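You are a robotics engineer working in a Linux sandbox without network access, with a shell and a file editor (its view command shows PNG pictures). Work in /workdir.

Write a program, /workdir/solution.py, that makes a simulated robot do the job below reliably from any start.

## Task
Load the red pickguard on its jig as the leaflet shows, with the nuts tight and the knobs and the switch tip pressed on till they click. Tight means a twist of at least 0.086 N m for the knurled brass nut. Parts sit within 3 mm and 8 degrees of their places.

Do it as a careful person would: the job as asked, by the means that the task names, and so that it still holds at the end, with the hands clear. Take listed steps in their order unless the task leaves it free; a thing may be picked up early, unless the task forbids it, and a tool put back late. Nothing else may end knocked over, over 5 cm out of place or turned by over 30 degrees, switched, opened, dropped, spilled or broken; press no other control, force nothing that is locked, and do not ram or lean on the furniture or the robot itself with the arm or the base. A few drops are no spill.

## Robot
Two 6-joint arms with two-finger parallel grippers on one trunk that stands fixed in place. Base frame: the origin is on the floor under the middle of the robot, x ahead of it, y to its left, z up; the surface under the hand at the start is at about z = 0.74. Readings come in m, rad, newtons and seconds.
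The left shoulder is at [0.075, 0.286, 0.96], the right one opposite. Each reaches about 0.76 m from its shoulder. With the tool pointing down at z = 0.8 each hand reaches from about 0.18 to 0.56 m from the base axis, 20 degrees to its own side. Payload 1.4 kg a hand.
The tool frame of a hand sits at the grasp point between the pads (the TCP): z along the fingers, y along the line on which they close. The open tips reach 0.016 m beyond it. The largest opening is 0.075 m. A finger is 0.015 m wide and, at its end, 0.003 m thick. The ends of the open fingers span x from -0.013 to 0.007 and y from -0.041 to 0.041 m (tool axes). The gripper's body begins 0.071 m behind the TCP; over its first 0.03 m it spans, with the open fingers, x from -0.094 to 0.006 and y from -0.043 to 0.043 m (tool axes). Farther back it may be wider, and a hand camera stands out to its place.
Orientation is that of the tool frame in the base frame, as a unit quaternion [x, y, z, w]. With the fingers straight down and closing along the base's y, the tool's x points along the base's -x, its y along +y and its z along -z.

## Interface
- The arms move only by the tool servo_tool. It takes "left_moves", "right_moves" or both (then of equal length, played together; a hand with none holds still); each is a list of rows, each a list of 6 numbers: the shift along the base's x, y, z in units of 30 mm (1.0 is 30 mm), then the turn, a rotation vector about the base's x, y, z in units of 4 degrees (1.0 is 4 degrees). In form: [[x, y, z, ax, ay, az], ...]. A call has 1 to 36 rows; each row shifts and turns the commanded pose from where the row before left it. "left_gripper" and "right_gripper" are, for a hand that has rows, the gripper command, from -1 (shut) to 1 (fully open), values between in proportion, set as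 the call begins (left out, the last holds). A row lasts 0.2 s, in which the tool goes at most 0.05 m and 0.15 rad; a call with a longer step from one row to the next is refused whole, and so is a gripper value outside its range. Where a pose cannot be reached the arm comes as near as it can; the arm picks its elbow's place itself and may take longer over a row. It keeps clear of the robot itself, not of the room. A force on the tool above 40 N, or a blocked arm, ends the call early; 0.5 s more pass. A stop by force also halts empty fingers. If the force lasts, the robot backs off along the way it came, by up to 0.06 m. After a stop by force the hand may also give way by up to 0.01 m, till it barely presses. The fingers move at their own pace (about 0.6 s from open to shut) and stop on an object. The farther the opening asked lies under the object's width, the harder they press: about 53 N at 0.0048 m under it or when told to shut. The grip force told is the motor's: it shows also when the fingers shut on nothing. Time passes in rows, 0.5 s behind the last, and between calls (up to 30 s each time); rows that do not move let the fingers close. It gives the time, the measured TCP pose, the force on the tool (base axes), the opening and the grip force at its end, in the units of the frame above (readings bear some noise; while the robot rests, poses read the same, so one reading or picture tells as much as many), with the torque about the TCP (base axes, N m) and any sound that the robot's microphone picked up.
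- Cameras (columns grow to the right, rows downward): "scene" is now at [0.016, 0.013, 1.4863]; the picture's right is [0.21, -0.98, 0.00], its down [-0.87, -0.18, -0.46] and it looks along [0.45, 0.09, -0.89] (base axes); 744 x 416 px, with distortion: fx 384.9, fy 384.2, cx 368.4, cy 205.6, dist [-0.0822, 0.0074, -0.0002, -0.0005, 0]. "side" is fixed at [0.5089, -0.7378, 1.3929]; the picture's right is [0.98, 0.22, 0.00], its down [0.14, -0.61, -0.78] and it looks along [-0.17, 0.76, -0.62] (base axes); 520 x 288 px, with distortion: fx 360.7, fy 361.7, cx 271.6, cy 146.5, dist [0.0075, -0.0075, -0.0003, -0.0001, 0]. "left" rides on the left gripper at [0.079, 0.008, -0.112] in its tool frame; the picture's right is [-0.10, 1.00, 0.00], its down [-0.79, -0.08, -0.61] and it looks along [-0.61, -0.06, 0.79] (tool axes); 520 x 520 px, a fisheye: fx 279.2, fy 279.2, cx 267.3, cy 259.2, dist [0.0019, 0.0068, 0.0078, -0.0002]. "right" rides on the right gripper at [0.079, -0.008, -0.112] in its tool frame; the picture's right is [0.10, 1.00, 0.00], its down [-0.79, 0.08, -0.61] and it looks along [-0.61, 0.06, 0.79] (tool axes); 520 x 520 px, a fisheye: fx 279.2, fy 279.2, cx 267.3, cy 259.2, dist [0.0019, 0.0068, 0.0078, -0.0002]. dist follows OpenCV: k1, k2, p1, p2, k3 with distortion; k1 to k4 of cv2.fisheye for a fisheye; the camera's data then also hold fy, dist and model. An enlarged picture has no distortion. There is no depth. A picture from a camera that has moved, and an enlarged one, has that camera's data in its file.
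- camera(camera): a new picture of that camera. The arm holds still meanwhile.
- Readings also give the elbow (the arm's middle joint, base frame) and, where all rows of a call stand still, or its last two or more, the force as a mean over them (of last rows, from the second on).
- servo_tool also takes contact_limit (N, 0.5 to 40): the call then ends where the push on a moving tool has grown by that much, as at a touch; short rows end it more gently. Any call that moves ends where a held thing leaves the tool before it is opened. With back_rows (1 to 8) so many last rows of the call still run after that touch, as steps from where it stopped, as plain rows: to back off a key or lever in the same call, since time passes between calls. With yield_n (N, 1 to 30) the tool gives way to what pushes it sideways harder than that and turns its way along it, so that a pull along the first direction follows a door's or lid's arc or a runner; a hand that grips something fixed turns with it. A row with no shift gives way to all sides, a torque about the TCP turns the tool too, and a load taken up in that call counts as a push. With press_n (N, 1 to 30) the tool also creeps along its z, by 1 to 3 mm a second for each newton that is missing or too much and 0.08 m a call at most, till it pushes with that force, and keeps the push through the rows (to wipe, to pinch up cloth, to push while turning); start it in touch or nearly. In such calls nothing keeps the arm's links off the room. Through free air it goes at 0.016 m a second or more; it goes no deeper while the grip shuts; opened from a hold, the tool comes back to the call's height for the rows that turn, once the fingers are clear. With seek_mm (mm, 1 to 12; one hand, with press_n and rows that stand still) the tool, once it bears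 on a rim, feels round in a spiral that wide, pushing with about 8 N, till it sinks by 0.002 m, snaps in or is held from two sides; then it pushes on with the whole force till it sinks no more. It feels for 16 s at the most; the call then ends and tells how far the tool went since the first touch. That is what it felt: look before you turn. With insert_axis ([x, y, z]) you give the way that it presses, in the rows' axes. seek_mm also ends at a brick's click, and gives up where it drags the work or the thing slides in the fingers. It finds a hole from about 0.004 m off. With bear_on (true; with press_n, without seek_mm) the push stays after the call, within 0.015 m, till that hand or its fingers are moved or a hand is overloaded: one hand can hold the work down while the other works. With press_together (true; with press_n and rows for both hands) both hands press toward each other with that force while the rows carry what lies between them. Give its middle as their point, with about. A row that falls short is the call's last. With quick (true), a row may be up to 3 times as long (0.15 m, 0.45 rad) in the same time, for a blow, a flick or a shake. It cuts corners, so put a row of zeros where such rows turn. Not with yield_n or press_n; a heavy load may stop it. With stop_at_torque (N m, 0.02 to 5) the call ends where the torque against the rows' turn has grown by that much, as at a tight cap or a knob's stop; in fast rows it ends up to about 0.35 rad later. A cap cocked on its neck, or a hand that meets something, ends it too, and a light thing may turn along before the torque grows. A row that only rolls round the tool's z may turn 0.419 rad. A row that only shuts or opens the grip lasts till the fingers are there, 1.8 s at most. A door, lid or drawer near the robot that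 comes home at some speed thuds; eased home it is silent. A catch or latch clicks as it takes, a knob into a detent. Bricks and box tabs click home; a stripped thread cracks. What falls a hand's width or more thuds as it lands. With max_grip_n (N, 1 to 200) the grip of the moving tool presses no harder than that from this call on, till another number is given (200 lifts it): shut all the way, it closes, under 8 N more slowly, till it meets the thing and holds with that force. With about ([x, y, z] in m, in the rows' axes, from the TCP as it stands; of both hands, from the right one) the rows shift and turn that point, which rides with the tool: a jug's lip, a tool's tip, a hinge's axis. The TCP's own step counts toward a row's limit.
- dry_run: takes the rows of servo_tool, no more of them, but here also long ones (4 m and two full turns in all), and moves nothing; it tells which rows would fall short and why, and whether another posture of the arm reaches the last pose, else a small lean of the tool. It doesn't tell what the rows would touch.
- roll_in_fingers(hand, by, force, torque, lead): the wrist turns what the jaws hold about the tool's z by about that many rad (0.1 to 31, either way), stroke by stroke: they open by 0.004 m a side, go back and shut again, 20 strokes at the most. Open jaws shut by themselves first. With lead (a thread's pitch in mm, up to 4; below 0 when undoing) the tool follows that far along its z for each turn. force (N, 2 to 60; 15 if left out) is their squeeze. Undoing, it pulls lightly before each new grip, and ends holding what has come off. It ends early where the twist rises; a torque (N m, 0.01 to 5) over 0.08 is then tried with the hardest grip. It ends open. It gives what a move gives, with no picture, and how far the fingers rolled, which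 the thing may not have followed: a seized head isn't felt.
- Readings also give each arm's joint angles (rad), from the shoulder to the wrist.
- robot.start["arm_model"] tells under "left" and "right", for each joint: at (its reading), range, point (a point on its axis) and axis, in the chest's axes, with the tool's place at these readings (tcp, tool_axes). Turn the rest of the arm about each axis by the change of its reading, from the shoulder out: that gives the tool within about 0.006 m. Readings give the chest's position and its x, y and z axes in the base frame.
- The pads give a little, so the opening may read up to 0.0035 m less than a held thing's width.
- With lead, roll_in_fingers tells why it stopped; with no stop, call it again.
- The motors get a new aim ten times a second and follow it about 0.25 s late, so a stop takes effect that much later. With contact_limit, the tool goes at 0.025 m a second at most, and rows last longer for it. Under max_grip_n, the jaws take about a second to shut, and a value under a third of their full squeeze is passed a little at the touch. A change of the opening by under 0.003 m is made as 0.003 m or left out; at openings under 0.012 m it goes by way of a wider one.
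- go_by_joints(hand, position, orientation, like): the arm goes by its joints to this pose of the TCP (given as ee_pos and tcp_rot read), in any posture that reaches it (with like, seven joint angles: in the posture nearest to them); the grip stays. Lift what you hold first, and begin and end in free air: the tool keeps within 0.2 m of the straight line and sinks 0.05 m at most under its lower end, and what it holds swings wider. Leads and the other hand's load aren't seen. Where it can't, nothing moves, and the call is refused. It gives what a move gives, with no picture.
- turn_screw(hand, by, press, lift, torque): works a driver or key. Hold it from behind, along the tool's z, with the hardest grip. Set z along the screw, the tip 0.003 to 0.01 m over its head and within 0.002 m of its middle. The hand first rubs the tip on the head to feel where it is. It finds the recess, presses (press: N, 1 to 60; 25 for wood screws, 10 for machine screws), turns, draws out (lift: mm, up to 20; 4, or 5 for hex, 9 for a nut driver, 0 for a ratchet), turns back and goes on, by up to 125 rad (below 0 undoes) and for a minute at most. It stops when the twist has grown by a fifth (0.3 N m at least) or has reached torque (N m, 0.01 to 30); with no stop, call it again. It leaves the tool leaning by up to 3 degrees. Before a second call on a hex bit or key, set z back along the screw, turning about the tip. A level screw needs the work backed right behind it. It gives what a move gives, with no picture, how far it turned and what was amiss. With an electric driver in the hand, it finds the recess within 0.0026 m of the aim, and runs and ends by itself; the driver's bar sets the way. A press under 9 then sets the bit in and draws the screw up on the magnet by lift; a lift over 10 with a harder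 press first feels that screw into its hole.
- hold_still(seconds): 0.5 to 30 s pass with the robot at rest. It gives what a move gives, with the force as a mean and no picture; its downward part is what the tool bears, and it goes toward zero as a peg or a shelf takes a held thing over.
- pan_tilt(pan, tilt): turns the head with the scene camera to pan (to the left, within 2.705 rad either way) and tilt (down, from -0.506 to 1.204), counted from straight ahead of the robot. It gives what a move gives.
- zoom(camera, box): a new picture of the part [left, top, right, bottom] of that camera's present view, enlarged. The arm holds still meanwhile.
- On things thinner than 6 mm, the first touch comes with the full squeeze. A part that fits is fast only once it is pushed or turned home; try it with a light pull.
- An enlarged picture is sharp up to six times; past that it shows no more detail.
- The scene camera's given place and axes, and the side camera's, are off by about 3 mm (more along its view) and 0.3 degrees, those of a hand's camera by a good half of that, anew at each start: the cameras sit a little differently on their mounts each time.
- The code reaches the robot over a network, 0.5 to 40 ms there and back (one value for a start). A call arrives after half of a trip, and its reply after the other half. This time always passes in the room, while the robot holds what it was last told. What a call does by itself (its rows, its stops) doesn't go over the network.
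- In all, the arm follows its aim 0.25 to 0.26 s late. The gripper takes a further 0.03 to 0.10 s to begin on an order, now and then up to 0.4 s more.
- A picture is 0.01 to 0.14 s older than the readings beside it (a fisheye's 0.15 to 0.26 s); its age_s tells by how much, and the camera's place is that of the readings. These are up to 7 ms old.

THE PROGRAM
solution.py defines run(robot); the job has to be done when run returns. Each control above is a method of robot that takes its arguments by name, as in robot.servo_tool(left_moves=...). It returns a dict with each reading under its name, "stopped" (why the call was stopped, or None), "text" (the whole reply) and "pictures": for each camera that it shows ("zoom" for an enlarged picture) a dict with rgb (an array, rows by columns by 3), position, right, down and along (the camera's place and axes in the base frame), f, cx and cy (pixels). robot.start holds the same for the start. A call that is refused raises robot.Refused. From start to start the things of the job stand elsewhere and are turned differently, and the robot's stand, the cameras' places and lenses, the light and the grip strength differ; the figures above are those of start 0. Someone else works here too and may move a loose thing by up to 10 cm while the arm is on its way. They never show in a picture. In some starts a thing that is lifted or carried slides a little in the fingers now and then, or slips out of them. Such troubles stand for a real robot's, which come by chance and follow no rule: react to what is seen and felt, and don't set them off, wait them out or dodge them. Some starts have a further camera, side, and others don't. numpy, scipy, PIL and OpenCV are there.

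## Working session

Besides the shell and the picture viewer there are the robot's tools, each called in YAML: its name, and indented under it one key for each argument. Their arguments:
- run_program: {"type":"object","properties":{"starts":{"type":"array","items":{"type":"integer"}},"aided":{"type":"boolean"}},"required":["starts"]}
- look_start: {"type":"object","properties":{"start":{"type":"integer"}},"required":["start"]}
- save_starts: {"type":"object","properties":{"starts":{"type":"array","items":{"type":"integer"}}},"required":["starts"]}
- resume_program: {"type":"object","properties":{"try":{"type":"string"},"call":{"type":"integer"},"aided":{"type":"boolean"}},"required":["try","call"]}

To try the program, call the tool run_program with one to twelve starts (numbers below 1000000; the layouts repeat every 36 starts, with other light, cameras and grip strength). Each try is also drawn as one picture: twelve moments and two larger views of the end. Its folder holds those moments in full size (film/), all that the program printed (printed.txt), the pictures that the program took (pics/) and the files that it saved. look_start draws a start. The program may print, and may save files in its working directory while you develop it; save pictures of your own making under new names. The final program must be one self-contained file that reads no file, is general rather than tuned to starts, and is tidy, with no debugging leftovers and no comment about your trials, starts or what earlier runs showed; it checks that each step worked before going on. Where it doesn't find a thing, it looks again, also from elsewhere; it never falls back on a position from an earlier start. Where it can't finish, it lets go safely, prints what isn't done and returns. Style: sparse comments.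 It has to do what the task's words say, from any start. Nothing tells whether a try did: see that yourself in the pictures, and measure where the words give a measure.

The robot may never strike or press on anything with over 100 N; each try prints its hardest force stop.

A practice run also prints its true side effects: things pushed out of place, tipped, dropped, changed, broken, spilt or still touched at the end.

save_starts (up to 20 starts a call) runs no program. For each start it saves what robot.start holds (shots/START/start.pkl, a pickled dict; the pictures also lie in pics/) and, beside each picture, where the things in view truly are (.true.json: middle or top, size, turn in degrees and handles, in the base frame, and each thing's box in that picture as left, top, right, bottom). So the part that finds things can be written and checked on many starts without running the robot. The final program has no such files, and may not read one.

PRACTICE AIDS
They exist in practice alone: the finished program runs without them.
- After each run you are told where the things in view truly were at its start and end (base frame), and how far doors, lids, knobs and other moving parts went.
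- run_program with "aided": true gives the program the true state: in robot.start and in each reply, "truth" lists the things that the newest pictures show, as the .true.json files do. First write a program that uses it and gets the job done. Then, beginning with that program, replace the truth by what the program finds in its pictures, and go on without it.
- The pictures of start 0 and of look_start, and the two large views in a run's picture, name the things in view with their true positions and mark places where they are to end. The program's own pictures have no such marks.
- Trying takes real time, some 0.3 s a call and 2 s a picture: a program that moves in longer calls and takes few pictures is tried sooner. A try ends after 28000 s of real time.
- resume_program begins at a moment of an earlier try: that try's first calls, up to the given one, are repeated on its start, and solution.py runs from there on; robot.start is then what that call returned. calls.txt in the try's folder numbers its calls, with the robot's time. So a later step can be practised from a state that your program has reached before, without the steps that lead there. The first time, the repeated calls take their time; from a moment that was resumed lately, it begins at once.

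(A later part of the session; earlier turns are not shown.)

```bash
cd /workdir/dev; cat p9_job.py; cat p9z_run.py
```

```text
class Job(Bench):
    """The handling of the parts."""

    def free_spots(self, kind, relief, turns, count=16):
        pts = np.mgrid[self.low[0] + 0.035:self.high[0] - 0.15:0.01, self.low[1] + 0.075:self.high[1] - 0.07:0.01].reshape(2, -1).T
        cells = map_cells(pts)
        room = cv2.distanceTransform((relief.heights < TABLE + 0.002).astype(np.uint8), cv2.DIST_L2, 5)[cells[:, 0], cells[:, 1]] * CELL
        room = np.minimum(room, 0.06) * (pts[:, 0] > SLAB_HIGH[0] + 0.05) - np.linalg.norm(kind.shape.corners[:, :2], axis=1).max()
        spots = []
        while room.max() > 0.005 and len(spots) < count:
            spots.append(pts[room.argmax()])
            room[np.linalg.norm(pts - spots[-1], axis=1) < 0.07] = 0
        return np.array([flat_pose(x, y, TABLE, a) for x, y in spots for a in turns]).reshape(-1, 4, 4)

    def plan(self, thing, step, seat, *without):
        """The next carry that brings a part nearer to its seat; one that lies is first stood up."""
        kind, relief = thing.kind, self.relief(thing, self.beneath(seat), *without)
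        span = 2 * PI if kind.upright else kind.period or 0.1
        spots = self.free_spots(kind, relief, np.arange(0, span, max(span, PI) / 12))
        if kind.upright:
            tilts, lowered = np.radians([0, 8, 15, 24]), 0.0015
            leaning = [pose((0, 0, -(kind.upright.shape.corners @ R[2]).min() - lowered), R)
                       for R in (rot(tilt * unit(rotvec(kind.rest[:3, :3]))) for tilt in tilts)]
            places = self.free_spots(kind.upright, relief, np.arange(0, 2 * PI, PI / 9), 9)
            goals = (places[:, None] @ leaning).reshape(-1, 4, 4) @ inv(kind.rest)
        else:
            lowered = -max(0.0, 1 - step.seat - min(grip.tips for grip in kind.grips)) * MM
            goals = np.array([seat @ pose((0, 0, -lowered), rot_z(a)) for a in np.arange(0, 2 * PI - 0.01, kind.period or PI / 12)])

        def last(arm, grasps):
            if kind is NUT:
                return 0.4 * np.maximum(1.2 - np.nan_to_num(arm.rough_joints(goals[:, None] @ grasps.poses)[..., 5]), 0)
            return np.tile(4 * tilts ** 2, len(places))[:, None] if kind.upright else np.zeros((1, 1))

        for awkward in (False, True):
            if leg := plan_legs(self.arms, self.grasps(kind, awkward), thing.pose, goals, spots, relief, last):
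                return leg._replace(goal=above(leg.goal, lowered * leg.final))

    def grasps(self, kind, awkward):
        """After a failure the costs are stirred, so that another grasp gets its turn."""
        grasps = grasps_of(kind, awkward)
        stir = np.random.default_rng(self.failures).uniform(0, 0.25 * self.failures, len(grasps.costs))
        return grasps._replace(costs=grasps.costs + stir - stir.min())

    def plan_direct(self, thing, goals, *without):
        return plan_legs(self.arms, self.grasps(thing.kind, True), thing.pose, goals, [], self.relief(thing, *without))

    def grasp(self, leg, thing):
        """Tells whether the fingers took hold of the part; not if it lies otherwise than was planned for."""
        arm, planned = leg.arm, thing.pose
        arm.drift = np.eye(4)
        self.travel(arm, above(thing.pose @ leg.grasp, HOVER), gape(leg.width))
        self.see_loose(arm, thing)
        if (np.abs(difference(planned, thing.pose)) > [0.008] * 3 + [0.2] * 3).any():
            return False
        T = thing.pose @ leg.grasp
        if leg.width > 0.06:
            clear = apply(thing.pose, thing.shape.corners)[:, 2].max() - hand_in(T[None], 0)[0, :, 2].min() + 0.004
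            arm.move(above(T, clear))
            arm.settle(above(T, clear))
            self.see_loose(arm, thing, 0.005)
            T = thing.pose @ leg.grasp
            arm.settle(above(T, clear), within=0.0007)
        arm.move(above(T, 0.004), 0.008)
        arm.move(T)
        arm.settle(T)
        arm.grip(0)
        if not min(leg.width - 0.004, 0.008 if leg.cost >= 2 else 1) < arm.width < leg.width + 0.003:
            raise Failed("the fingers did not close on the %s" % thing.name)
        hold = inv(arm.tool()) @ thing.pose
        self.load, self.hold = thing, shifted(hold, [0, inv(leg.grasp)[1, 3] - hold[1, 3], 0])
        return True

    def pick(self, leg, thing):
        arm = leg.arm
        if self.grasp(leg, thing):
            arm.move(above(arm.tool(), HOVER), still=2)
            self.see_held(arm.picture(apply(arm.tool() @ self.hold, thing.shape.centre), thing.shape.radius + 0.008), True)
        return self.load is thing

    def let_go(self, arm):
        if self.load:
            self.load.pose = arm.tool() @ self.hold
        arm.follow([arm.q])
        arm.grip(arm.width + 0.011)
        self.load = None
        arm.move(above(arm.tool(), HOVER), 0.008, still=2)

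    def set_down(self, arm, goal):
        thing = self.load
        self.travel(arm, above(goal, HOVER) @ inv(self.hold))
        arm.move(above(goal, 0.003) @ inv(self.hold), 0.008)
        arm.follow(arm.line(above(goal, -0.002) @ inv(self.hold), 0.003))
        self.let_go(arm)
        thing.pose = flat_pose(*thing.pose[:2, 3], goal[2, 3] if thing.kind is GUARD else TABLE, yaw_of(thing.pose))

    def put_aside(self, arm):
        """Takes the held part up and puts it on a free spot; the pickguard goes back on its stand."""
        arm.move(above(arm.tool(), HOVER), 0.006)
        if self.load.kind is GUARD:
            return self.set_down(arm, self.fixtures["stand"].pose)
        relief = self.relief()
        spots = self.free_spots(self.load.kind, relief, np.arange(0, 2 * PI, PI / 12))
        costs = ease(arm, spots @ inv(self.hold), gape(arm.width), relief) if len(spots) else [np.inf]
        if not np.isfinite(min(costs)):
            raise Failed("there is no room to put the %s down" % self.load.name)
        self.set_down(arm, spots[np.argmin(costs)])

    def stand_up(self, arm, goal):
        thing, kind, self.hold = self.load, self.load.kind, self.hold @ self.load.kind.rest
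        thing.become(kind.upright, thing.pose @ kind.rest)
        self.set_down(arm, goal @ kind.rest)
        self.inspect(thing)

    def carry_over(self, leg):
        thing = self.load
        self.set_down(leg.arm, leg.goal)
        if leg.cost >= 1:
            self.inspect(thing, 0.025)

    def slide(self, thing):
        """Draws a part over the bench with the shut fingers behind it; where they catch it only slightly, they bear down."""
        arm, T, depth, shift = plan_slide(self.arms, thing, self.relief(thing), self.low[0])
        planned, force, arm.drift = thing.centre(), 3.0 * (depth < 0.006), np.eye(4)
        self.travel(arm, above(T, HOVER), 0.0)
        self.see_loose(arm, thing)
        T = shifted(T, thing.centre() - planned)
        arm.move(above(T, 0.003), 0.008)
        arm.bear([arm.joints(T)] * 3, np.linspace(0, force, 3), FINGERTIP)
        for stage in np.linspace(0, 1.1, 3 * int(norm(shift) / 0.015) + 4)[1:].reshape(-1, 3):
            if arm.lost or (apply(arm.tool(), FINGERTIP) - apply(T, FINGERTIP))[2] < -0.007:
                break
            arm.bear([arm.joints(shifted(T, s * shift)) for s in stage], force, FINGERTIP)
        thing.pose = shifted(thing.pose, 0.8 * (arm.tool() - T)[:3, 3] * [1, 1, 0])
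        arm.move(above(arm.tool(), HOVER), 0.008)
        self.inspect(thing, 0.03)

    def make_way(self, thing, step, seat):
        """Moves another part that is in the way of this one, or else slides this one to where it can be grasped."""
        def gap(other):
            return min(norm(other.centre() - point) for point in (thing.centre(), seat[:3, 3]))

        for other in sorted((other for other in self.loose if other is not thing and other.kind is not GUARD), key=gap)[:4]:
            if self.plan(thing, step, seat, other):
                spots = self.free_spots(other.kind, self.relief(), np.arange(0, 2 * PI, PI / 6), 8)
                if len(spots) and (leg := self.plan_direct(other, spots)):
                    return self.pick(leg, other) and self.carry_over(leg)
        self.slide(thing)

    def descend(self, arm, level, force):
        """Straight down till the part's base is at this level, with a push."""
        T = arm.tool()
        depth = (T @ self.hold)[2, 3] - level
        path = [arm.joints(above(T, -d)) for d in np.linspace(0, depth, int(abs(depth) / 0.003) + 3)[1:]]
        if not arm.bear(path, np.linspace(0, force, len(path)), self.hold[:3, 3], 2):
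            raise Failed("the %s arm was stopped" % arm.side)

    def beneath(self, seat):
        """The part that one with this seat goes onto."""
        near = [thing for thing in self.mounted[1:] if thing.kind is not GUARD and norm(thing.pose[:2, 3] - seat[:2, 3]) < 0.005]
        return near[0] if near else None

    def insert(self, arm, step):
        """Brings the held part into its pocket or onto the part beneath."""
        thing, depth, target = self.load, (step.entry - step.seat) * MM, self.beneath(self.load.seat)
        relative = inv(target.seat) @ thing.seat if target else None
        reach, radius = thing.shape.radius if thing.kind.period else 0.0, thing.shape.radius + 0.035
        goal, sunk = above(thing.seat, depth), 0.0
        self.travel(arm, above(goal, 0.02) @ inv(self.hold))
        arm.move(above(goal, 0.009) @ inv(self.hold), still=2)
        self.sight(arm, goal[:3, 3], radius, target, True)
        for attempt, offset in enumerate(np.repeat([0, 0.6, -0.6, 1.3, -1.3], 2) * MM):
            if attempt or thing.pose[2, 2] < np.cos(0.04):
                arm.move(above(goal, 0.005) @ inv(self.hold))
            arm.settle(goal, self.hold, 0.0008, reach, 0.003)
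            view = self.sight(arm, goal[:3, 3], radius, target)
            thing.seat = target.pose @ relative if target else thing.seat
            goal = above(thing.seat, depth)
            # A part that rested on the rim but seemed lower is that much nearer to the camera than it looks.
            ray = (goal - view.T)[:3, 3]
            aim = shifted(goal, unit(ray * [1, 1, 0]) * offset - attempt % 2 * np.clip(sunk, -0.002, 0.002) * ray / ray[2])
            arm.settle(aim, self.hold, 0.0004, reach, 0.002, 8)
            if arm.feel(aim, self.hold, reach, 0.002):
                self.descend(arm, *((thing.seat[2, 3] + 0.002, 0.0) if thing.kind is NUT else (thing.seat[2, 3] - 0.001, 1.5)))
            drift = arm.drift
            self.sight(arm, goal[:3, 3], radius)
            if thing.kind is not NUT:
                arm.drift = drift
            sunk = goal[2, 3] - thing.pose[2, 3]
            if sunk > min(0.6 * depth, depth - 0.005):
                return
        raise Failed("the %s does not go into its place" % thing.name)

    def clicked(self):
        return any(word in arm.heard for arm in self.arms for word in ("snap", "click"))

    def press(self, arm):
        """Pushes the held part on, harder and harder, till it clicks."""
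        for force in (5, 9, 13, 17, 21, 25 + 2 * self.failures):
            if not self.clicked():
                self.descend(arm, (arm.tool() @ self.hold)[2, 3] - 0.002, force)
        self.let_go(arm)
        if not self.clicked():
            raise Failed("the %s does not click" % self.started.name)

    def start_nut(self, arm):
        """Gives the held nut its first turn; one that slides over the thread is upside down, and is put aside."""
        nut, seat = self.load, self.load.seat
        if arm.feel(above(seat, -0.002), self.hold, 0.0, 0.002, 6):
            self.sight(arm, seat[:3, 3], 0.04)
            if nut.pose[2, 3] < seat[2, 3] - 0.0035:
                self.started = None
                self.put_aside(arm)
                return nut.become(NUT_UPSIDE_DOWN, pose(nut.pose[:3, 3], rot_z(PI)))
        P, angles = arm.tool() @ self.hold, -0.07 * np.arange(1, 50)
        T = flat_pose(*seat[:2, 3], P[2, 3], yaw_of(P)) @ inv(self.hold)
        tools = np.array([turned(T, a, seat[:3, 3]) for a in angles])
        free = np.isfinite(ease(arm, tools, 0.029, self.relief(self.beneath(seat)), 0.006)) & (joint_margin(arm.rough_joints(tools)) > 0.07)
        arm.swing(T, np.r_[seat[:2, 3], P[2, 3]], angles[max(0, np.r_[free, False].argmin() - 1)], 4.0)
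        self.let_go(arm)
        nut.pose = seat

    def tighten(self, nut):
        """Turns a nut that is on its thread stroke by stroke, the last ones in short parts, till the twist rises."""
        axis = np.r_[nut.seat[:2, 3], JIG_TOP + GUARD_TOP + 0.002]
        arm, first, angle = longest_stroke(self.arms, axis, 0.029, self.relief(nut, self.beneath(nut.seat)), self.active)
        self.travel(arm, above(first, HOVER), 0.027)
        arm.move(above(first, 0.003))
        parts, earlier = int(np.ceil(angle / 0.42)), []
        for stroke in range(int(60 / angle) + 2):
            if stroke < 2 or stroke % 2:
                arm.settle(first, reach=0.0)
                view = self.sight(arm, axis, 0.04)
                nut.pose = fit_thing(view, nut, self.things(), [0.0004, 0.0004, 0.003] + [0.01] * 3, (14, 9, 5, 3)).pose
            arm.settle(first, within=0.0007, reach=0.0)
            arm.grip(0)
            if not 0.011 < arm.width < 0.017:
                raise Failed("the fingers did not close on the nut")
            T, twists = above(first, (arm.tool() - first)[2, 3]), np.full(parts, 0.1)
            if (stroke + 1) * angle < 22 and nut.pose[2, 3] > JIG_TOP + GUARD_TOP + 0.002:
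                arm.swing(T, axis, -angle, 4.0)
            else:
                usual = np.median(earlier, 0) if len(earlier) > 1 else twists.copy()
                for i in range(parts):
                    if not arm.swing(turned(T, -i * angle / parts, axis), axis, -angle / parts, 4.0):
                        break
                    twists[i] = arm.twist
                    if arm.twist > usual[i] + TIGHT and arm.steady_twist() > usual[i] + TIGHT:
                        return self.let_go(arm)
                earlier.append(twists)
            arm.follow([arm.q])
            arm.grip(0.027)
            back = wrap(yaw_of(first) - yaw_of(arm.tool()) - angle / 2) + angle / 2
            arm.swing(above(turned(first, -back, axis), 0.002), axis, back)
        raise Failed("the nut does not get tight")

    def lay_guard(self, arm):
        seat = self.load.seat
        point, inner = apply(seat, [-0.04, 0.02, 0.02]), pose((-0.03, -0.02, 0))
        self.travel(arm, above(seat, 0.045) @ inv(self.hold))
        self.sight(arm, point, 0.2, wide=True)
        for height, within in ((0.034, 0.001), (0.027, 0.0006), (0.017, 0.0006), (0.012, 0.0004)):
            arm.move(above(seat, height) @ inv(self.hold), 0.004, still=2)
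            self.sight(arm, point, 0.2)
            arm.settle(above(seat, height) @ inner, self.hold @ inner, within, 0.1)
            self.sight(arm, point, 0.2)
        arm.move(above(seat, -0.002) @ inv(self.hold), 0.002, still=2)
        self.sight(arm, point, 0.2)

    def check_seated(self):
        """Looks at the part that was just let go, and counts it as done if it sits in its place."""
        thing = self.started
        seat = thing.pose = thing.seat if thing.kind is not NUT else pose(np.r_[thing.seat[:2, 3], JIG_TOP + GUARD_TOP])
        view = self.sight(self.active, seat[:3, 3], thing.shape.radius + 0.035)
        fit = fit_thing(view, thing, self.things(), [0.001, 0.001, 0.002] + [0.03] * 3, (14, 9, 5, 3, 2.5))
        miss = difference(seat, fit.pose)
        if fit.support < 0.3 or norm(miss[:3]) > 0.0025 or norm(miss[3:5]) > 0.08:
            thing.pose = fit.pose
            raise Failed("the %s does not sit in its place" % thing.name)
        thing.pose = above(seat, miss[2] * (not thing.kind.period or thing.kind is GUARD))
        self.refit(view, thing)
        self.loose.remove(thing)
        self.mounted.append(thing)
        self.started = None

    def mount(self, arm, step, seat):
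        thing, self.load.seat = self.load, seat
        for each in self.arms:
            each.heard = ""
        if step.kind is GUARD:
            self.lay_guard(arm)
        else:
            self.insert(arm, step)
        self.started = thing
        if step.kind is NUT:
            self.start_nut(arm)
            if thing.kind is NUT_UPSIDE_DOWN:
                return
            self.tighten(thing)
        elif step.kind in (KNOB, TIP):
            self.press(arm)
        else:
            self.let_go(arm)
        self.check_seated()

    def resume(self, step):
        """Looks how a part stands that was left at its seat, and finishes it; else it is to be picked up again."""
        thing, seat = self.started, self.started.seat
        view = self.sight(self.go_over(seat[:3, 3], 0.5), seat[:3, 3], thing.shape.radius + 0.035)
        starts = [above(seat, h * MM) for h in np.arange(-6 * (step.kind is NUT), step.entry - step.seat + 2, 3)]
        fit = max((fit_thing(view, thing, self.things(), [0.002, 0.002, 0.002, 0.1, 0.1, 0.05], (14, 9, 6, 4, 2.5), T) for T in starts),
                  key=lambda fit: fit.support)
        if fit.support < 0.37:
            self.forget(thing)
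        thing.pose, miss = fit.pose, difference(seat, fit.pose)
        on_post = norm(miss[:2]) < 0.002 and miss[2] < 0.006
        if on_post and step.kind is NUT:
            self.tighten(thing)
        elif on_post and step.kind in (KNOB, TIP):
            thing.pose = above(seat, miss[2])
            leg = self.plan_direct(thing, thing.pose[None], self.beneath(seat))
            if not (leg and self.grasp(leg, thing)):
                raise Failed("the %s can't be pressed on" % thing.name)
            self.press(leg.arm)
        elif norm(miss[:3]) > 0.0025 or norm(miss[3:5]) > 0.08:
            self.started = None
            return
        self.check_seated()

    def do(self, step):
        seat = self.jig.pose @ flat_pose(step.spot[0] * MM, step.spot[1] * MM, step.seat * MM, np.radians(step.spot[2]))
        done, handled = len(self.mounted), self.started
        if self.started:
            self.resume(step)
        for _ in range(14):
            if len(self.mounted) > done:
                return
            parts = sorted((thing for thing in self.loose if thing.name == step.kind.name),
                           key=lambda thing: (thing is not handled, thing.pose[0, 3]))
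            if not parts:
                raise Failed("the %s is not to be found" % step.kind.name)
            plans = ((thing, self.plan(thing, step, seat)) for thing in parts)
            thing, leg = next((pair for pair in plans if pair[1]), (parts[0], None))
            if thing is not handled and thing.kind is not GUARD and (self.failures or thing.kind.upright):
                self.inspect(thing)
            elif leg is None:
                self.make_way(thing, step, seat)
            elif self.pick(leg, thing):
                if not leg.final:
                    self.carry_over(leg)
                elif thing.kind.upright:
                    self.stand_up(leg.arm, leg.goal)
                else:
                    self.mount(leg.arm, step, leg.goal)
            handled = thing
        if len(self.mounted) == done:
            raise Failed("the %s can't be brought to the jig" % step.kind.name)

    def free_hand(self):
        """Puts down what the hand still holds, and takes the hand up."""
        arm, thing = self.active, self.load
        if arm is None:
            return
        slipped = arm.width < 0.004 or "left the tool" in str(arm.stop)
        arm.resync()
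        if thing and slipped:
            self.load, thing.pose = None, arm.tool() @ self.hold
            if thing.seat is not None and norm((thing.pose - thing.seat)[:2, 3]) < 0.01:
                self.started = thing
            elif thing is not self.started:
                self.loose.remove(thing)
        if self.load and thing is not self.started:
            self.put_aside(arm)
        elif self.load or slipped or arm.opening < 0.001 or self.relief().room(arm.tool()[None], arm.width)[0] < 0.015:
            self.let_go(arm)

    def withdraw(self):
        for way_out in (self.free_hand, lambda: self.load and self.let_go(self.active), self.park):
            try:
                way_out()
            except (Failed, self.robot.Refused) as failure:
                print("Trouble:", failure)

    def prepare(self):
        for arm in self.arms:
            arm.follow(eased(arm.q, PARKED[arm.side], arm.side))
        self.find_jig()
        self.survey()
        for arm in self.arms:
            self.calibrate(arm)
        self.look_round()

    def work(self):
        self.prepare()
        while len(self.mounted) <= len(STEPS):
            step = STEPS[len(self.mounted) - 1]
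            try:
                if self.failures:
                    self.free_hand()
                    if not self.started:
                        self.survey()
                        self.look_round(step.kind.name)
                self.do(step)
                self.failures = 0
            except (Failed, self.robot.Refused) as failure:
                print("Trouble:", failure)
                self.failures += 1
                if self.failures > 6:
                    raise
        self.park()


def run(robot):
    job = Job(robot)
    try:
        job.work()
        print("Done: the pickguard is loaded.")
    except (Failed, robot.Refused) as failure:
        print("Stopped:", failure)
        job.withdraw()
        print("Not done:", ", ".join(step.kind.name for step in STEPS[max(len(job.mounted) - 1, 0):]) or "parking the arm")
```

```bash
cd /workdir/dev; cat p6_arm.py; cat p4_things.py
```

```text
FULL_OPENING = 0.075
STIFFNESS = np.array([80.0, 80.0, 80.0, 10.0, 10.0, 10.0])
SLACK = np.array([2.3, 0.7, 0.3, 0.3, 1.0, 0.5]) * 1e-3
MOST_LEAD = np.array([4, 6, 6, 30, 30, 15]) * 1e-3
# Calibration: joint offsets, the root's displacement, the camera's displacement, sag for each N m.
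MODEL_MEAN = np.r_[np.zeros(18), 0, 0.7, 0.7, 5, 20, 0] * 1e-3
MODEL_SIGMA = np.r_[30, 30, 30, 60, 60, 60, 10, 10, 10, 12, 12, 12, 2, 2, 2, 3.5, 3.5, 3.5, 0.1, 0.5, 0.7, 4, 15, 0.1] * 1e-3


class Failed(Exception):
    pass


def eased(q0, q1, side, step=0.035, turn=0.11):
    """Joint values along a straight way in joint space, slow at both ends."""
    probes = [fk(side, q0 + (q1 - q0) * s) for s in np.linspace(0, 1, 7)]
    gaps = np.array([difference(a, b) for a, b in zip(probes, probes[1:])])
    n = 6 * max(np.linalg.norm(gaps[:, :3], axis=1).max() / step, np.linalg.norm(gaps[:, 3:], axis=1).max() / turn)
    speeds = np.ones(int(np.ceil(n)) + 2)
    speeds[[0, -1]], speeds[-2] = 0.3, 0.7
    return [q0 + (q1 - q0) * s for s in np.cumsum(speeds) / speeds.sum()]


class Arm:
    """One arm: its readings, where they put the hand in the workplace, and moves that allow for friction."""

    def __init__(self, robot, side):
        self.robot, self.side = robot, side
        self.model, self.drift = MODEL_MEAN.copy(), np.eye(4)
        self.play, self.bias, self.drag = np.zeros(6), np.zeros(6), np.zeros(6)
        self.q, self.heard, self.stop, self.wood = None, "", None, None
        self.read(robot.start)
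        self.aim, self.rest, self.lost = fk(side, self.q), self.q, True
        self.opening, self.calm, self.lead = FULL_OPENING, True, np.zeros(6)

    def read(self, reply):
        j = np.array(reply[self.side + "_joint angles"])[[0, 1, 3, 4, 5, 6]] - [0, 0, 0, 0, PI / 2, 0]
        q = j * ([-1, 1, 1, 1, 1, 1] if self.side == "left" else [1, 1, 1, 1, -1, -1])
        T, J = fk(self.side, q), jacobian(self.side, q)
        turn = Rotation.from_quat(reply[self.side + "_tcp_rot"]).as_matrix() @ T[:3, :3].T
        miss = np.r_[reply[self.side + "_ee_pos"] - T[:3, 3], rotvec(turn)]
        spread = np.diag([0.01, 0.01, 0.01, 1.5, 1.5, 1.5])
        self.note(q + J.T @ np.linalg.solve(J @ J.T + spread, miss))
        self.width, self.twist = reply[self.side + "_width"], reply[self.side + "_moment"][2]
        self.heard += reply.get("heard") or ""
        return reply

    def note(self, q):
        if self.q is not None:
            self.play = np.clip(self.play + q - self.q, -SLACK, SLACK)
        self.q = q

    def true_pose(self, q, play, model):
        bent = q - play + model[:6] + model[18:] * gravity_torque(self.side, q)
        return self.root(model) @ fk(self.side, bent)

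    def root(self, model):
        return self.drift @ pose(ARM_ROOT[self.side]) @ nudge(model[6:12]) @ pose(-ARM_ROOT[self.side])

    def tool(self, q=None):
        return self.true_pose(self.q if q is None else q, self.play, self.model)

    def rough_joints(self, T):
        return ik(self.side, inv(self.root(self.model)) @ T) - self.model[:6] - self.model[18:] * [0, 9, 5, 0.5, 0, 0]

    def joints(self, T):
        q = ik(self.side, inv(self.root(self.model)) @ T) - self.model[:6]
        if not np.isfinite(q).all():
            raise Failed("a pose is out of reach")
        q = q - self.model[18:] * gravity_torque(self.side, q)
        return q + np.clip(self.play + q - self.q, -SLACK, SLACK)

    def friction(self, q):
        load = np.abs(gravity_torque(self.side, q))
        return np.array([3.0, 1.3 * load[1], 8.0, 3.5 + 5 * load[3], 5.0, 5.0]) * 1e-3 + self.drag

    def resync(self):
        """Makes the commanded pose known again, and takes off any push."""
        self.aim, self.lost = fk(self.side, self.q + self.bias), False
        self.read(self.robot.go_by_joints(hand=self.side, position=self.aim[:3, 3].tolist(),
                                          orientation=Rotation.from_matrix(self.aim[:3, :3]).as_quat().tolist()))
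        self.rest = self.q

    def rows(self, aims):
        rows = []
        for q in aims:
            T = fk(self.side, np.clip(q, JOINT_LOW + 0.002, JOINT_HIGH - 0.002))
            row = np.r_[(T[:3, 3] - self.aim[:3, 3]) / 0.03, rotvec(T[:3, :3] @ self.aim[:3, :3].T) / np.radians(4)]
            parts = int(max(norm(row[:3]) / 1.6, norm(row[3:]) / 2.1)) + 1
            rows += [(row.round(9) / parts).tolist()] * parts
            self.aim = T
        return rows

    def send(self, aims, still=0, **options):
        """Plays joint aims; tells whether all of them ran."""
        if self.lost:
            self.resync()
        rows, self.calm = self.rows(aims) + [[0.0] * 6] * still, still > 1 or not aims
        for i in range(0, len(rows), 36):
            reply = self.read(self.robot.servo_tool(**{self.side + "_moves": rows[i:i + 36]}, **options))
            self.stop = reply["stopped"]
            if self.stop or any("out of reach" in key for key in reply):
                self.lost = True
                return False
        return True

    def follow(self, path, push=None, still=0, **options):
        """Goes through these joint values, each joint led by its friction; push adds a force row by row."""
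        if self.lost:
            self.resync()
        aims, before, start = [], self.q, self.q
        for i, q in enumerate(path):
            way = np.clip((q - before) / 0.0006, -1, 1) * (np.abs(path[-1] - start) + 4 * np.abs(q - before) > 0.002)
            aims.append(q + way * self.friction(q) + self.bias + (0 if push is None else push[i]))
            before = q
        for q in path[:-1]:
            self.note(q)
        done = self.send(aims, still, **options)
        self.rest = self.q
        if done and push is None and still > 1:
            self.learn(aims[-1], way, 0.08)
        return done

    def learn(self, aim, way, rate):
        miss = np.clip(aim - self.q - way * self.friction(self.q) - self.bias, -0.008, 0.008) * (np.abs(way) == 1)
        self.bias = np.clip(self.bias + rate * miss, -0.02, 0.02)
        self.drag = np.clip(self.drag + rate * miss * way, -0.002, 0.008)

    def step(self, change, growth=0.0015):
        """One small move of some joints; the others rest in the middle of their friction."""
        way, before = np.sign(change), self.q
        self.lead = np.where(self.lead * way > 0, self.lead, 0)
        self.send([np.where(way, self.q, self.rest) + change + way * 0.85 * self.friction(self.q) + self.bias + self.lead])
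        self.rest = np.where(way, self.q, self.rest)
        stuck = (self.q - before) * way < 0.3 * np.abs(change)
        self.lead = np.clip(self.lead + growth * way * stuck, -MOST_LEAD, MOST_LEAD) * np.where(stuck, 1, 0.5)

    def line(self, T, step=0.012):
        A = self.tool()
        shift, turn = T[:3, 3] - A[:3, 3], rotvec(T[:3, :3] @ A[:3, :3].T)
        speeds = np.ones(int(max(norm(shift) / step, norm(turn) / 0.08)) + 2)
        speeds[-1] = 0.4
        return [self.joints(pose(A[:3, 3] + s * shift, rot(s * turn) @ A[:3, :3])) for s in np.cumsum(speeds) / speeds.sum()]

    def move(self, T, step=0.012, **options):
        if not self.follow(self.line(T, step), **options) or norm((self.tool() - T)[:3, 3]) > 0.012:
            raise Failed("the %s arm was stopped" % self.side)

    def settle(self, goal, hold=np.eye(4), within=0.001, reach=0.02, rise=0.0, tries=6):
        """Small steps of shoulder and wrist till a frame held by the hand is at goal; gives what is left.

        reach weighs the heading. With rise, it stops that high, where the shoulder alone would carry it on to goal."""
        for attempt in range(tries + 1):
            P, J = self.tool() @ hold, jacobian(self.side, self.q, hold[:3, 3])
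            miss = np.r_[goal[:3, 3] - P[:3, 3], rotvec(goal[:3, :3] @ P[:3, :3].T)[2] * (reach > 0)]
            slope = J[:2, 1] / J[2, 1] * (rise > 0)
            miss[:3] -= np.r_[slope * miss[2], -rise]
            error = max(norm(miss[:2]), abs(miss[3]) * reach)
            level = abs(miss[2]) < max(0.4 * rise, within)
            if (level and error < within) or attempt == tries:
                return error
            J = np.vstack([J[:2] - np.outer(slope, J[2]), J[2], J[5]])
            joints, aims = ([3, 4, 5], [0, 1, 3]) if level else ([1, 3, 4, 5], [0, 1, 2, 3])
            change = np.zeros(6)
            change[joints] = np.linalg.solve(J[np.ix_(aims, joints)], miss[aims])
            self.step(change * (np.abs(change) * [0, 0.5, 0, 0.25, 0.18, reach] > 0.5 * within))

    def feel(self, goal, hold, reach, sink, tries=12):
        """Lowers a held frame lightly onto goal's level and slides it toward goal; tells whether it sank in."""
        for _ in range(tries):
            P, J = self.tool() @ hold, jacobian(self.side, self.q, hold[:3, 3])
            miss = np.r_[goal[:3, 3] - P[:3, 3], rotvec(goal[:3, :3] @ P[:3, :3].T)[2] * (reach > 0)]
            if miss[2] > sink:
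                return True
            miss[:2] -= J[:2, 1] / J[2, 1] * min(miss[2], 0)
            change = np.zeros(6)
            change[3:] = np.linalg.solve(J[[0, 1, 5], 3:], miss[[0, 1, 3]])
            change *= np.abs(change) * [0, 0, 0, 0.25, 0.18, reach] > 0.00015
            change[1] = (miss[2] - sink - 0.001) / J[2, 1]
            self.step(change, 0.003)
        return goal[2, 3] - (self.tool() @ hold)[2, 3] > sink

    def bear(self, path, forces, point, still=0):
        """Follows a path while a point of the tool pushes down with these forces."""
        forces = np.broadcast_to(forces, len(path))
        return self.follow(path, [jacobian(self.side, q, point)[2] * -f / STIFFNESS for q, f in zip(path, forces)], still)

    def swing(self, T, axis, angle, force=0.0, step=0.14):
        """Turns the tool from pose T about a vertical axis while it bears down; tells whether it got there."""
        speeds = np.ones(int(abs(angle) / step) + 1 + (abs(angle) > 0.5))
        speeds[[0, -1]] = 0.6
        path = [self.joints(turned(T, a, axis)) for a in angle * np.cumsum(speeds) / speeds.sum()]
        return self.bear(path, force, apply(inv(T), axis))

    def steady_twist(self):
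        twists = [self.twist]
        for _ in range(3):
            self.send([], still=1)
            twists.append(self.twist)
        return np.mean(twists)

    def grip_options(self, opening):
        self.opening = float(np.clip(opening, 0, FULL_OPENING))
        return {self.side + "_gripper": 2 * self.opening / FULL_OPENING - 1}

    def grip(self, opening, **options):
        self.send([], still=1, **self.grip_options(opening), **options)

    def picture(self, point, radius):
        """An enlarged picture of a ball round a point, with the camera's true pose."""
        if not self.calm:
            self.send([], still=1)
        lens = self.lens()
        local = apply(inv(lens.T), point)
        half = float(np.clip(lens.f[0] * np.arctan2(radius, norm(local)), 42, 200))
        u, v = np.clip(lens.pixels(local), half, lens.w - half)
        reply = self.robot.zoom(camera=self.side, box=[u - half, v - half, u + half, v + half])
        if self.side + "_ee_pos" in reply:
            self.read(reply)
        view = View(reply["pictures"]["zoom"])
        view.arm, view.mount, view.width = self, inv(fk(self.side, self.q)) @ view.T, self.width
        view.q, view.play = self.q, self.play
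        self.place_view(view)
        return view

    def mount_error(self, model):
        return pose(CAMERA_PLACE) @ nudge(model[12:18]) @ pose(-CAMERA_PLACE)

    def place_view(self, view):
        view.tool = self.true_pose(view.q, view.play, self.model)
        view.T = view.tool @ self.mount_error(self.model) @ view.mount

    def lens(self, tool=None):
        view = View(self.robot.start["pictures"][self.side])
        first = pose(self.robot.start[self.side + "_ee_pos"],
                     Rotation.from_quat(self.robot.start[self.side + "_tcp_rot"]).as_matrix())
        view.T = (self.tool() if tool is None else tool) @ self.mount_error(self.model) @ inv(first) @ view.T
        return view

    def calibrate(self, sightings):
        """Fits the model to pictures: each gives a known pose as seen from the camera, and how sure that is."""
        def misses(model):
            out = [(model - MODEL_MEAN) / MODEL_SIGMA]
            for view, seen, anchor, weight in sightings:
                camera = self.true_pose(view.q, view.play, model) @ self.mount_error(model) @ view.mount
                out.append(weight @ difference(camera @ seen, anchor))
            return np.concatenate(out)

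        self.model = least_squares(misses, self.model, x_scale=MODEL_SIGMA, loss="soft_l1", f_scale=2.0, max_nfev=8).x
        return float(np.sqrt(np.mean(misses(self.model) ** 2)))


CAMERA_PLACE = np.array([0.079, 0.0, -0.112])


TABLE, JIG_TOP = 0.74, 0.77
POLES = (np.arange(6) - 2.5) * 10.4
COIL_SPOTS = [(82, 34, 90), (22, 34, 90), (-38, 34, 80)]
POT_SPOTS = [(-38, -39, -90), (-83, -49, -90), (-118, -75, -90)]
SWITCH_SPOT = (14, -58, 40)
PEGS = [(116, 78), (120, -46), (-30, -84), (-70, 88)]
GUARD_FACE = np.array([
    [136.8, 87.7], [80.5, 99.3], [-85.7, 99.3], [-85.7, 75.8], [-64, 75.8], [-64, -7.2], [-108.8, -7.2],
    [-138.2, -38.6], [-138.2, -100.5], [24.5, -100.5], [74.6, -62.4], [136.8, -62.4], [136.8, -30.2],
    [119.4, 4.8], [107.1, 4.8], [107.1, 63.9], [136.8, 63.9]])


def jig_shape():
    marks = [mark(box(296, 220), 0, 1, 6.0), mark(rectangle(-127, -113, 11.3, 86.6), 0, 0, 5.0)]
    marks += [mark(placed(tapered(42.5, 11, 27.1, 4.3), *spot), 0, -1, 3.0) for spot in COIL_SPOTS]
    for spot in POT_SPOTS:
        marks += [mark(placed(ring(12.9, 12)[2:11], *spot), 0, -1, 3.0, closed=False),
                  mark(placed(rectangle(10, 19, -9.5, 9.5), *spot), 0, -1, 3.0, closed=False)]
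    marks += [mark(placed(box(40.9, 13), *SWITCH_SPOT), 0, -1, 3.0)] + [mark(ring(7, 16, peg), 5) for peg in PEGS]
    return Shape([], marks, bulk=[prism(box(296, 220), -30, 0)] + [prism(ring(7, 12, peg), 0, 5) for peg in PEGS])


def guard_shape():
    marks = [mark(GUARD_FACE, 2.3, -1, 4.0), mark(placed(box(30, 4.4), *SWITCH_SPOT), 2.3)]
    marks += [mark(placed(stadium(71.8, 19.6, 6), *spot), 2.3, 0, 3.0) for spot in COIL_SPOTS]
    marks += [mark(ring(5.1, 12, spot[:2]), 2.3) for spot in POT_SPOTS]
    pieces = [[0, 1, 2, 3, 16], [4, 5, 14, 15], [5, 6, 7, 8, 9, 10], [5, 10, 11, 12, 13]]
    return Shape([], marks, bulk=[prism(GUARD_FACE[piece], 0, 2.3) for piece in pieces])


def leaflet_shape():
    face = np.array([[0, -211, 0], [153, -211, 261], [153, 211, 261], [0, 211, 0]], float)
    normal = unit(np.array([-261, 0, 153.0]))
    rim = [row for a, b in zip(face, np.roll(face, -1, 0)) for row in line_samples(a, b, 8.0, 1, normal, normal, 1)]
    depths = (0, 4, 10, 18, 28, 40, 60, 90, 120, 153)
    slices = [[[x, y, z] for x in pair for y in (-211, 211) for z in (-1, x * 261 / 153)] for pair in zip(depths, depths[1:])]
    return Shape([], [np.array(rim)], bulk=slices + [prism(rectangle(153, 200, -211, 211), 0, 261)])


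def lying(kind, tilt, period, grips):
    R = rot(np.radians(tilt))
    corners = kind.shape.corners @ R.T
    rest = pose(-np.r_[(corners.min(0) + corners.max(0))[:2] / 2, corners[:, 2].min()], R)
    return Kind("lying " + kind.name, kind.shape.moved(rest), period, kind.colour, grips, kind, rest)


def along(*places):
    return [(x, 0) for x in places]


def across(*places):
    return [(0, y) for y in places]


# A grip: directions of closing in degrees, width, height of the fingertips, and places on the part, in mm.
# From a cost of 1 on it only serves to fetch a part that can't be taken otherwise.
Grip = namedtuple("Grip", "directions width tips places cost", defaults=(along(0), 0.0))
# A kind's colour is in tones against the jig's wood.
# A part that lies is a kind of its own, which a quarter turn makes the upright one.
Kind = namedtuple("Kind", "name shape period colour grips upright rest", defaults=(None, (), None, None))
ROUND, ACROSS, LENGTHWISE = tuple(range(0, 360, 15)), (90, 270), (0, 180)
ASKEW = (60, 75, 105, 120, 240, 255, 285, 300)
MIDDLE, ENDS = along(0, -10, 10), along(0, -10, 10, -18, 18, -25, 25)

JIG = Kind("jig", jig_shape(), 2 * PI)
LEAFLET = Kind("leaflet", leaflet_shape(), 2 * PI)
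STAND = Kind("stand", Shape([prism(box(196, 118), -22, -0.5)], step=50), 2 * PI)
BAR = Kind("bar", Shape([prism(box(152, 28), 0, 14)], creases=False, step=4.0), PI)
SLAB = Shape([prism(rectangle(-200, 163, -435, 435), 798, 863)], step=500)
GUARD = Kind("pickguard", guard_shape(), 2 * PI, None, [Grip(ACROSS, 25.5, -3, ((-76.5, 87.5),))])
COIL = Kind("coil", Shape(
    [prism(tapered(42, 10.5, 27, 4.2), 0, 2.5), prism(stadium(64.8, 13.2), 2.5, 16.6), prism(stadium(65.3, 13.6), 16.6, 18)],
    [mark(ring(2.65, 10, (x, 0)), 18.7, 1) for x in POLES], creases=False),
    PI, (-1.1, -0.16, 0.07), [Grip(ACROSS, 14, 10, MIDDLE), Grip(LENGTHWISE, 65.6, 10, cost=0.3),
                              Grip(ACROSS, 14, 13.5, ENDS, 1.0), Grip(LENGTHWISE, 65.6, 13.5, cost=1.2),
                              Grip(ASKEW, 21, 13, ENDS, 2.0)])
COVER = Kind("cover", Shape(
    [loft((stadium(70.7, 18.6), 0), (stadium(70.7, 18.6), 17), (stadium(68.7, 16.6), 18.05))],
    [mark(ring(2.57, 10, (x, 0)), 18.05, -1) for x in POLES]),
    PI, (-0.02, -0.16, 0.02), [Grip(ACROSS, 18.4, 8, MIDDLE), Grip(LENGTHWISE, 70.4, 8, cost=0.7),
                               Grip(ACROSS, 18.4, 12.5, ENDS, 1.0), Grip(LENGTHWISE, 70.4, 12.5, cost=1.5),
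                               Grip(ASKEW, 26, 12, ENDS, 2.0)])
POT = Kind("pot", Shape(
    [lathe((11.8, 0), (11.8, 10.6)), lathe((11.7, 10.6), (11.7, 13.5)), prism(rectangle(6, 18.4, -9.4, 9.4), 8.3, 10.6),
     lathe((4.7, 13.5), (4.7, 21.6), n=16), lathe((2.9, 21.6), (2.9, 34.9), (2.2, 36), n=12)]),
    2 * PI, (-0.5, -0.14, 0.06), [Grip(ROUND, 9.5, 15), Grip(ROUND, 5.8, 25, cost=1.0)])
SWITCH = Kind("switch", Shape(
    [prism(box(39.7, 11.9), 4, 19.5), prism(box(39.7, 11.9), 19.5, 28.9), prism(box(49.9, 12), 28.9, 29.7),
     prism(box(6.7, 2), 29.7, 36.8), lathe((1.4, 36.8), (1.4, 45.1), (0.5, 45.7), n=10)], bulk=[prism(box(38, 10), 0, 4)]),
    PI, (-0.5, -0.29, 0.01), [Grip(ACROSS, 12, 24, MIDDLE), Grip(LENGTHWISE, 50, 25, cost=0.5),
                             Grip(ASKEW, 19, 24, along(0, -14, 14), 2.0)])
NUT = Kind("nut", Shape([lathe((7.5, 0), (7.5, 4.4), (7.0, 5))], [mark(ring(4.9, 16), 5), mark(ring(7.0, 28), 5)]),
           0, (-0.58, -0.17, 0.03), [Grip(ROUND, 15, 0.6)])
KNOB = Kind("knob", Shape([lathe((9.5, 0), (9.5, 15.5), (8.25, 17.3), (4, 18.7))],
                          [mark(ring(9.5, 28), 15.5), mark(ring(8.25, 28), 17.3)]),
            0, (-0.23, -0.36, 0.05), [Grip(ROUND, 19, 4), Grip(ROUND, 19, 11, cost=1.0)])
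TIP = Kind("switch tip", Shape([lathe((5.3, 0), (5.9, 0.7), (5.9, 13.9), (4.8, 15.7), (2.3, 16.9), n=20)], step=1.5, creases=False),
           0, (0.06, -0.16, 0.02), [Grip(ROUND, 11.8, 3)])
LYING_TIP = lying(TIP, (0, 90, 0), 2 * PI, [Grip(ACROSS, 11.8, 1, along(0, 2, 4, 6)), Grip(LENGTHWISE, 16.9, 1, cost=1.0),
                                              Grip(ROUND, 18.5, 1, cost=2.0)])
NUT_ON_EDGE = lying(NUT, (0, 90, 0), PI, [Grip(ACROSS, 15, 0.6, along(0, 4.4, 5))])
NUT_UPSIDE_DOWN = lying(NUT_ON_EDGE, (0, 90, 0), 0, [Grip(ACROSS, 15, 0.6, along(0, 1)), Grip(ROUND, 15, 0.6, cost=0.3)])._replace(shape=NUT.shape)
PARTS = (COIL, COVER, SWITCH, POT, KNOB, NUT, LYING_TIP, TIP)
FALLEN = (lying(COIL, (102, 0, 0), 2 * PI, [Grip(LENGTHWISE, 65.6, 3, across(-2, -4)), Grip(ACROSS, 19, 6, MIDDLE, 0.3)]),
          lying(COVER, (90, 0, 0), 2 * PI, [Grip(LENGTHWISE, 70.4, 3, across(0, -3)), Grip(ACROSS, 18, 8, MIDDLE, 0.3)]),
          lying(SWITCH, (90, 0, 0), 2 * PI, [Grip(LENGTHWISE, 39.7, 1, across(10, 13))]),
          lying(KNOB, (0, 90, 0), 2 * PI, [Grip(ACROSS, 19, 3, along(0, 2, 4)), Grip(LENGTHWISE, 18.7, 4, cost=1.0)]),
          NUT_ON_EDGE)
SHINY = (POT.name, SWITCH.name, NUT.name, KNOB.name)
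TOPS = {"jig": 0.0, "pickguard": 0.0023, "bar": 0.014}


def part_name(kind):
    return part_name(kind.upright) if kind.upright else kind.name


class Thing:
    def __init__(self, kind, T):
        self.name, self.seat = part_name(kind), None
        self.become(kind, T)

    def become(self, kind, T):
        self.kind, self.shape, self.pose = kind, kind.shape, T

    def centre(self):
        return apply(self.pose, self.shape.centre)

    def near(self, things, distance):
        return any(norm(thing.centre() - self.centre()) < distance for thing in things)


FINGER_SIDE = np.array([[7, 16], [-3, 16], [-55, -36], [-94, -48], [-94, -71], [7, -71]], float)


def finger_thickness(x, z):
    return np.interp(16 - z, [0, 25, 60, 87], [3, 8, 27, 27])


def finger_solid():
    inner = [[x, 0, z] for x, z in FINGER_SIDE[[0, 1, 2, 5]]] + [[-55, 0, -71]]
    return Solid(inner + [[7, 3, 16], [-3, 3, 16], [7, 30, -45], [-55, 22, -45], [7, 30, -71]])


FINGER = finger_solid()
PALM = Solid(prism(rectangle(-96, 8, -65, 65), -220, -64))


def hand_hides(eye, pts, opening):
    """Which points, in the tool's axes, lie behind the fingers or the palm."""
    hidden = PALM.hides(eye, pts, 0.002)
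    for flip in ([1, 1, 1], [1, -1, 1]):
        shift = [0, opening / 2, 0]
        hidden |= FINGER.hides(eye * flip - shift, pts * flip - shift, 0.0012)
    return hidden


def hand_points():
    """Points on the hand in mm, and for each how far it moves with the opening."""
    rim = np.vstack([np.linspace(a, b, n, endpoint=False) for a, b, n in zip(
        FINGER_SIDE, np.roll(FINGER_SIDE, -1, 0), (3, 9, 4, 2, 4, 1))] + [[[7, z] for z in (-45, -30, -15, -5, 3, 9, 13)]])
    fingers = [[x, s * y, z, s / 2] for x, z in rim for s in (1, -1) for y in (0, finger_thickness(x, z))]
    body = [[x, y, z, 0] for x in (-94, -60, -27, 6) for y in (-43, -15, 15, 43) for z in (-71, -101)]
    body += [[x, y, z, 0] for z, r in ((-125, 32), (-165, 42), (-205, 45)) for x, y in ring(r, 8, (-44, 0))]
    body += [[x, y, z, 0] for x in (64, 94) for y in (-22, 0, 22) for z in (-103, -133)] + [[35, 0, -115, 0]]
    return np.array(fingers + body, float)


HAND = hand_points()
FINGERTIP = np.array([0.002, 0.0, 0.016])
```

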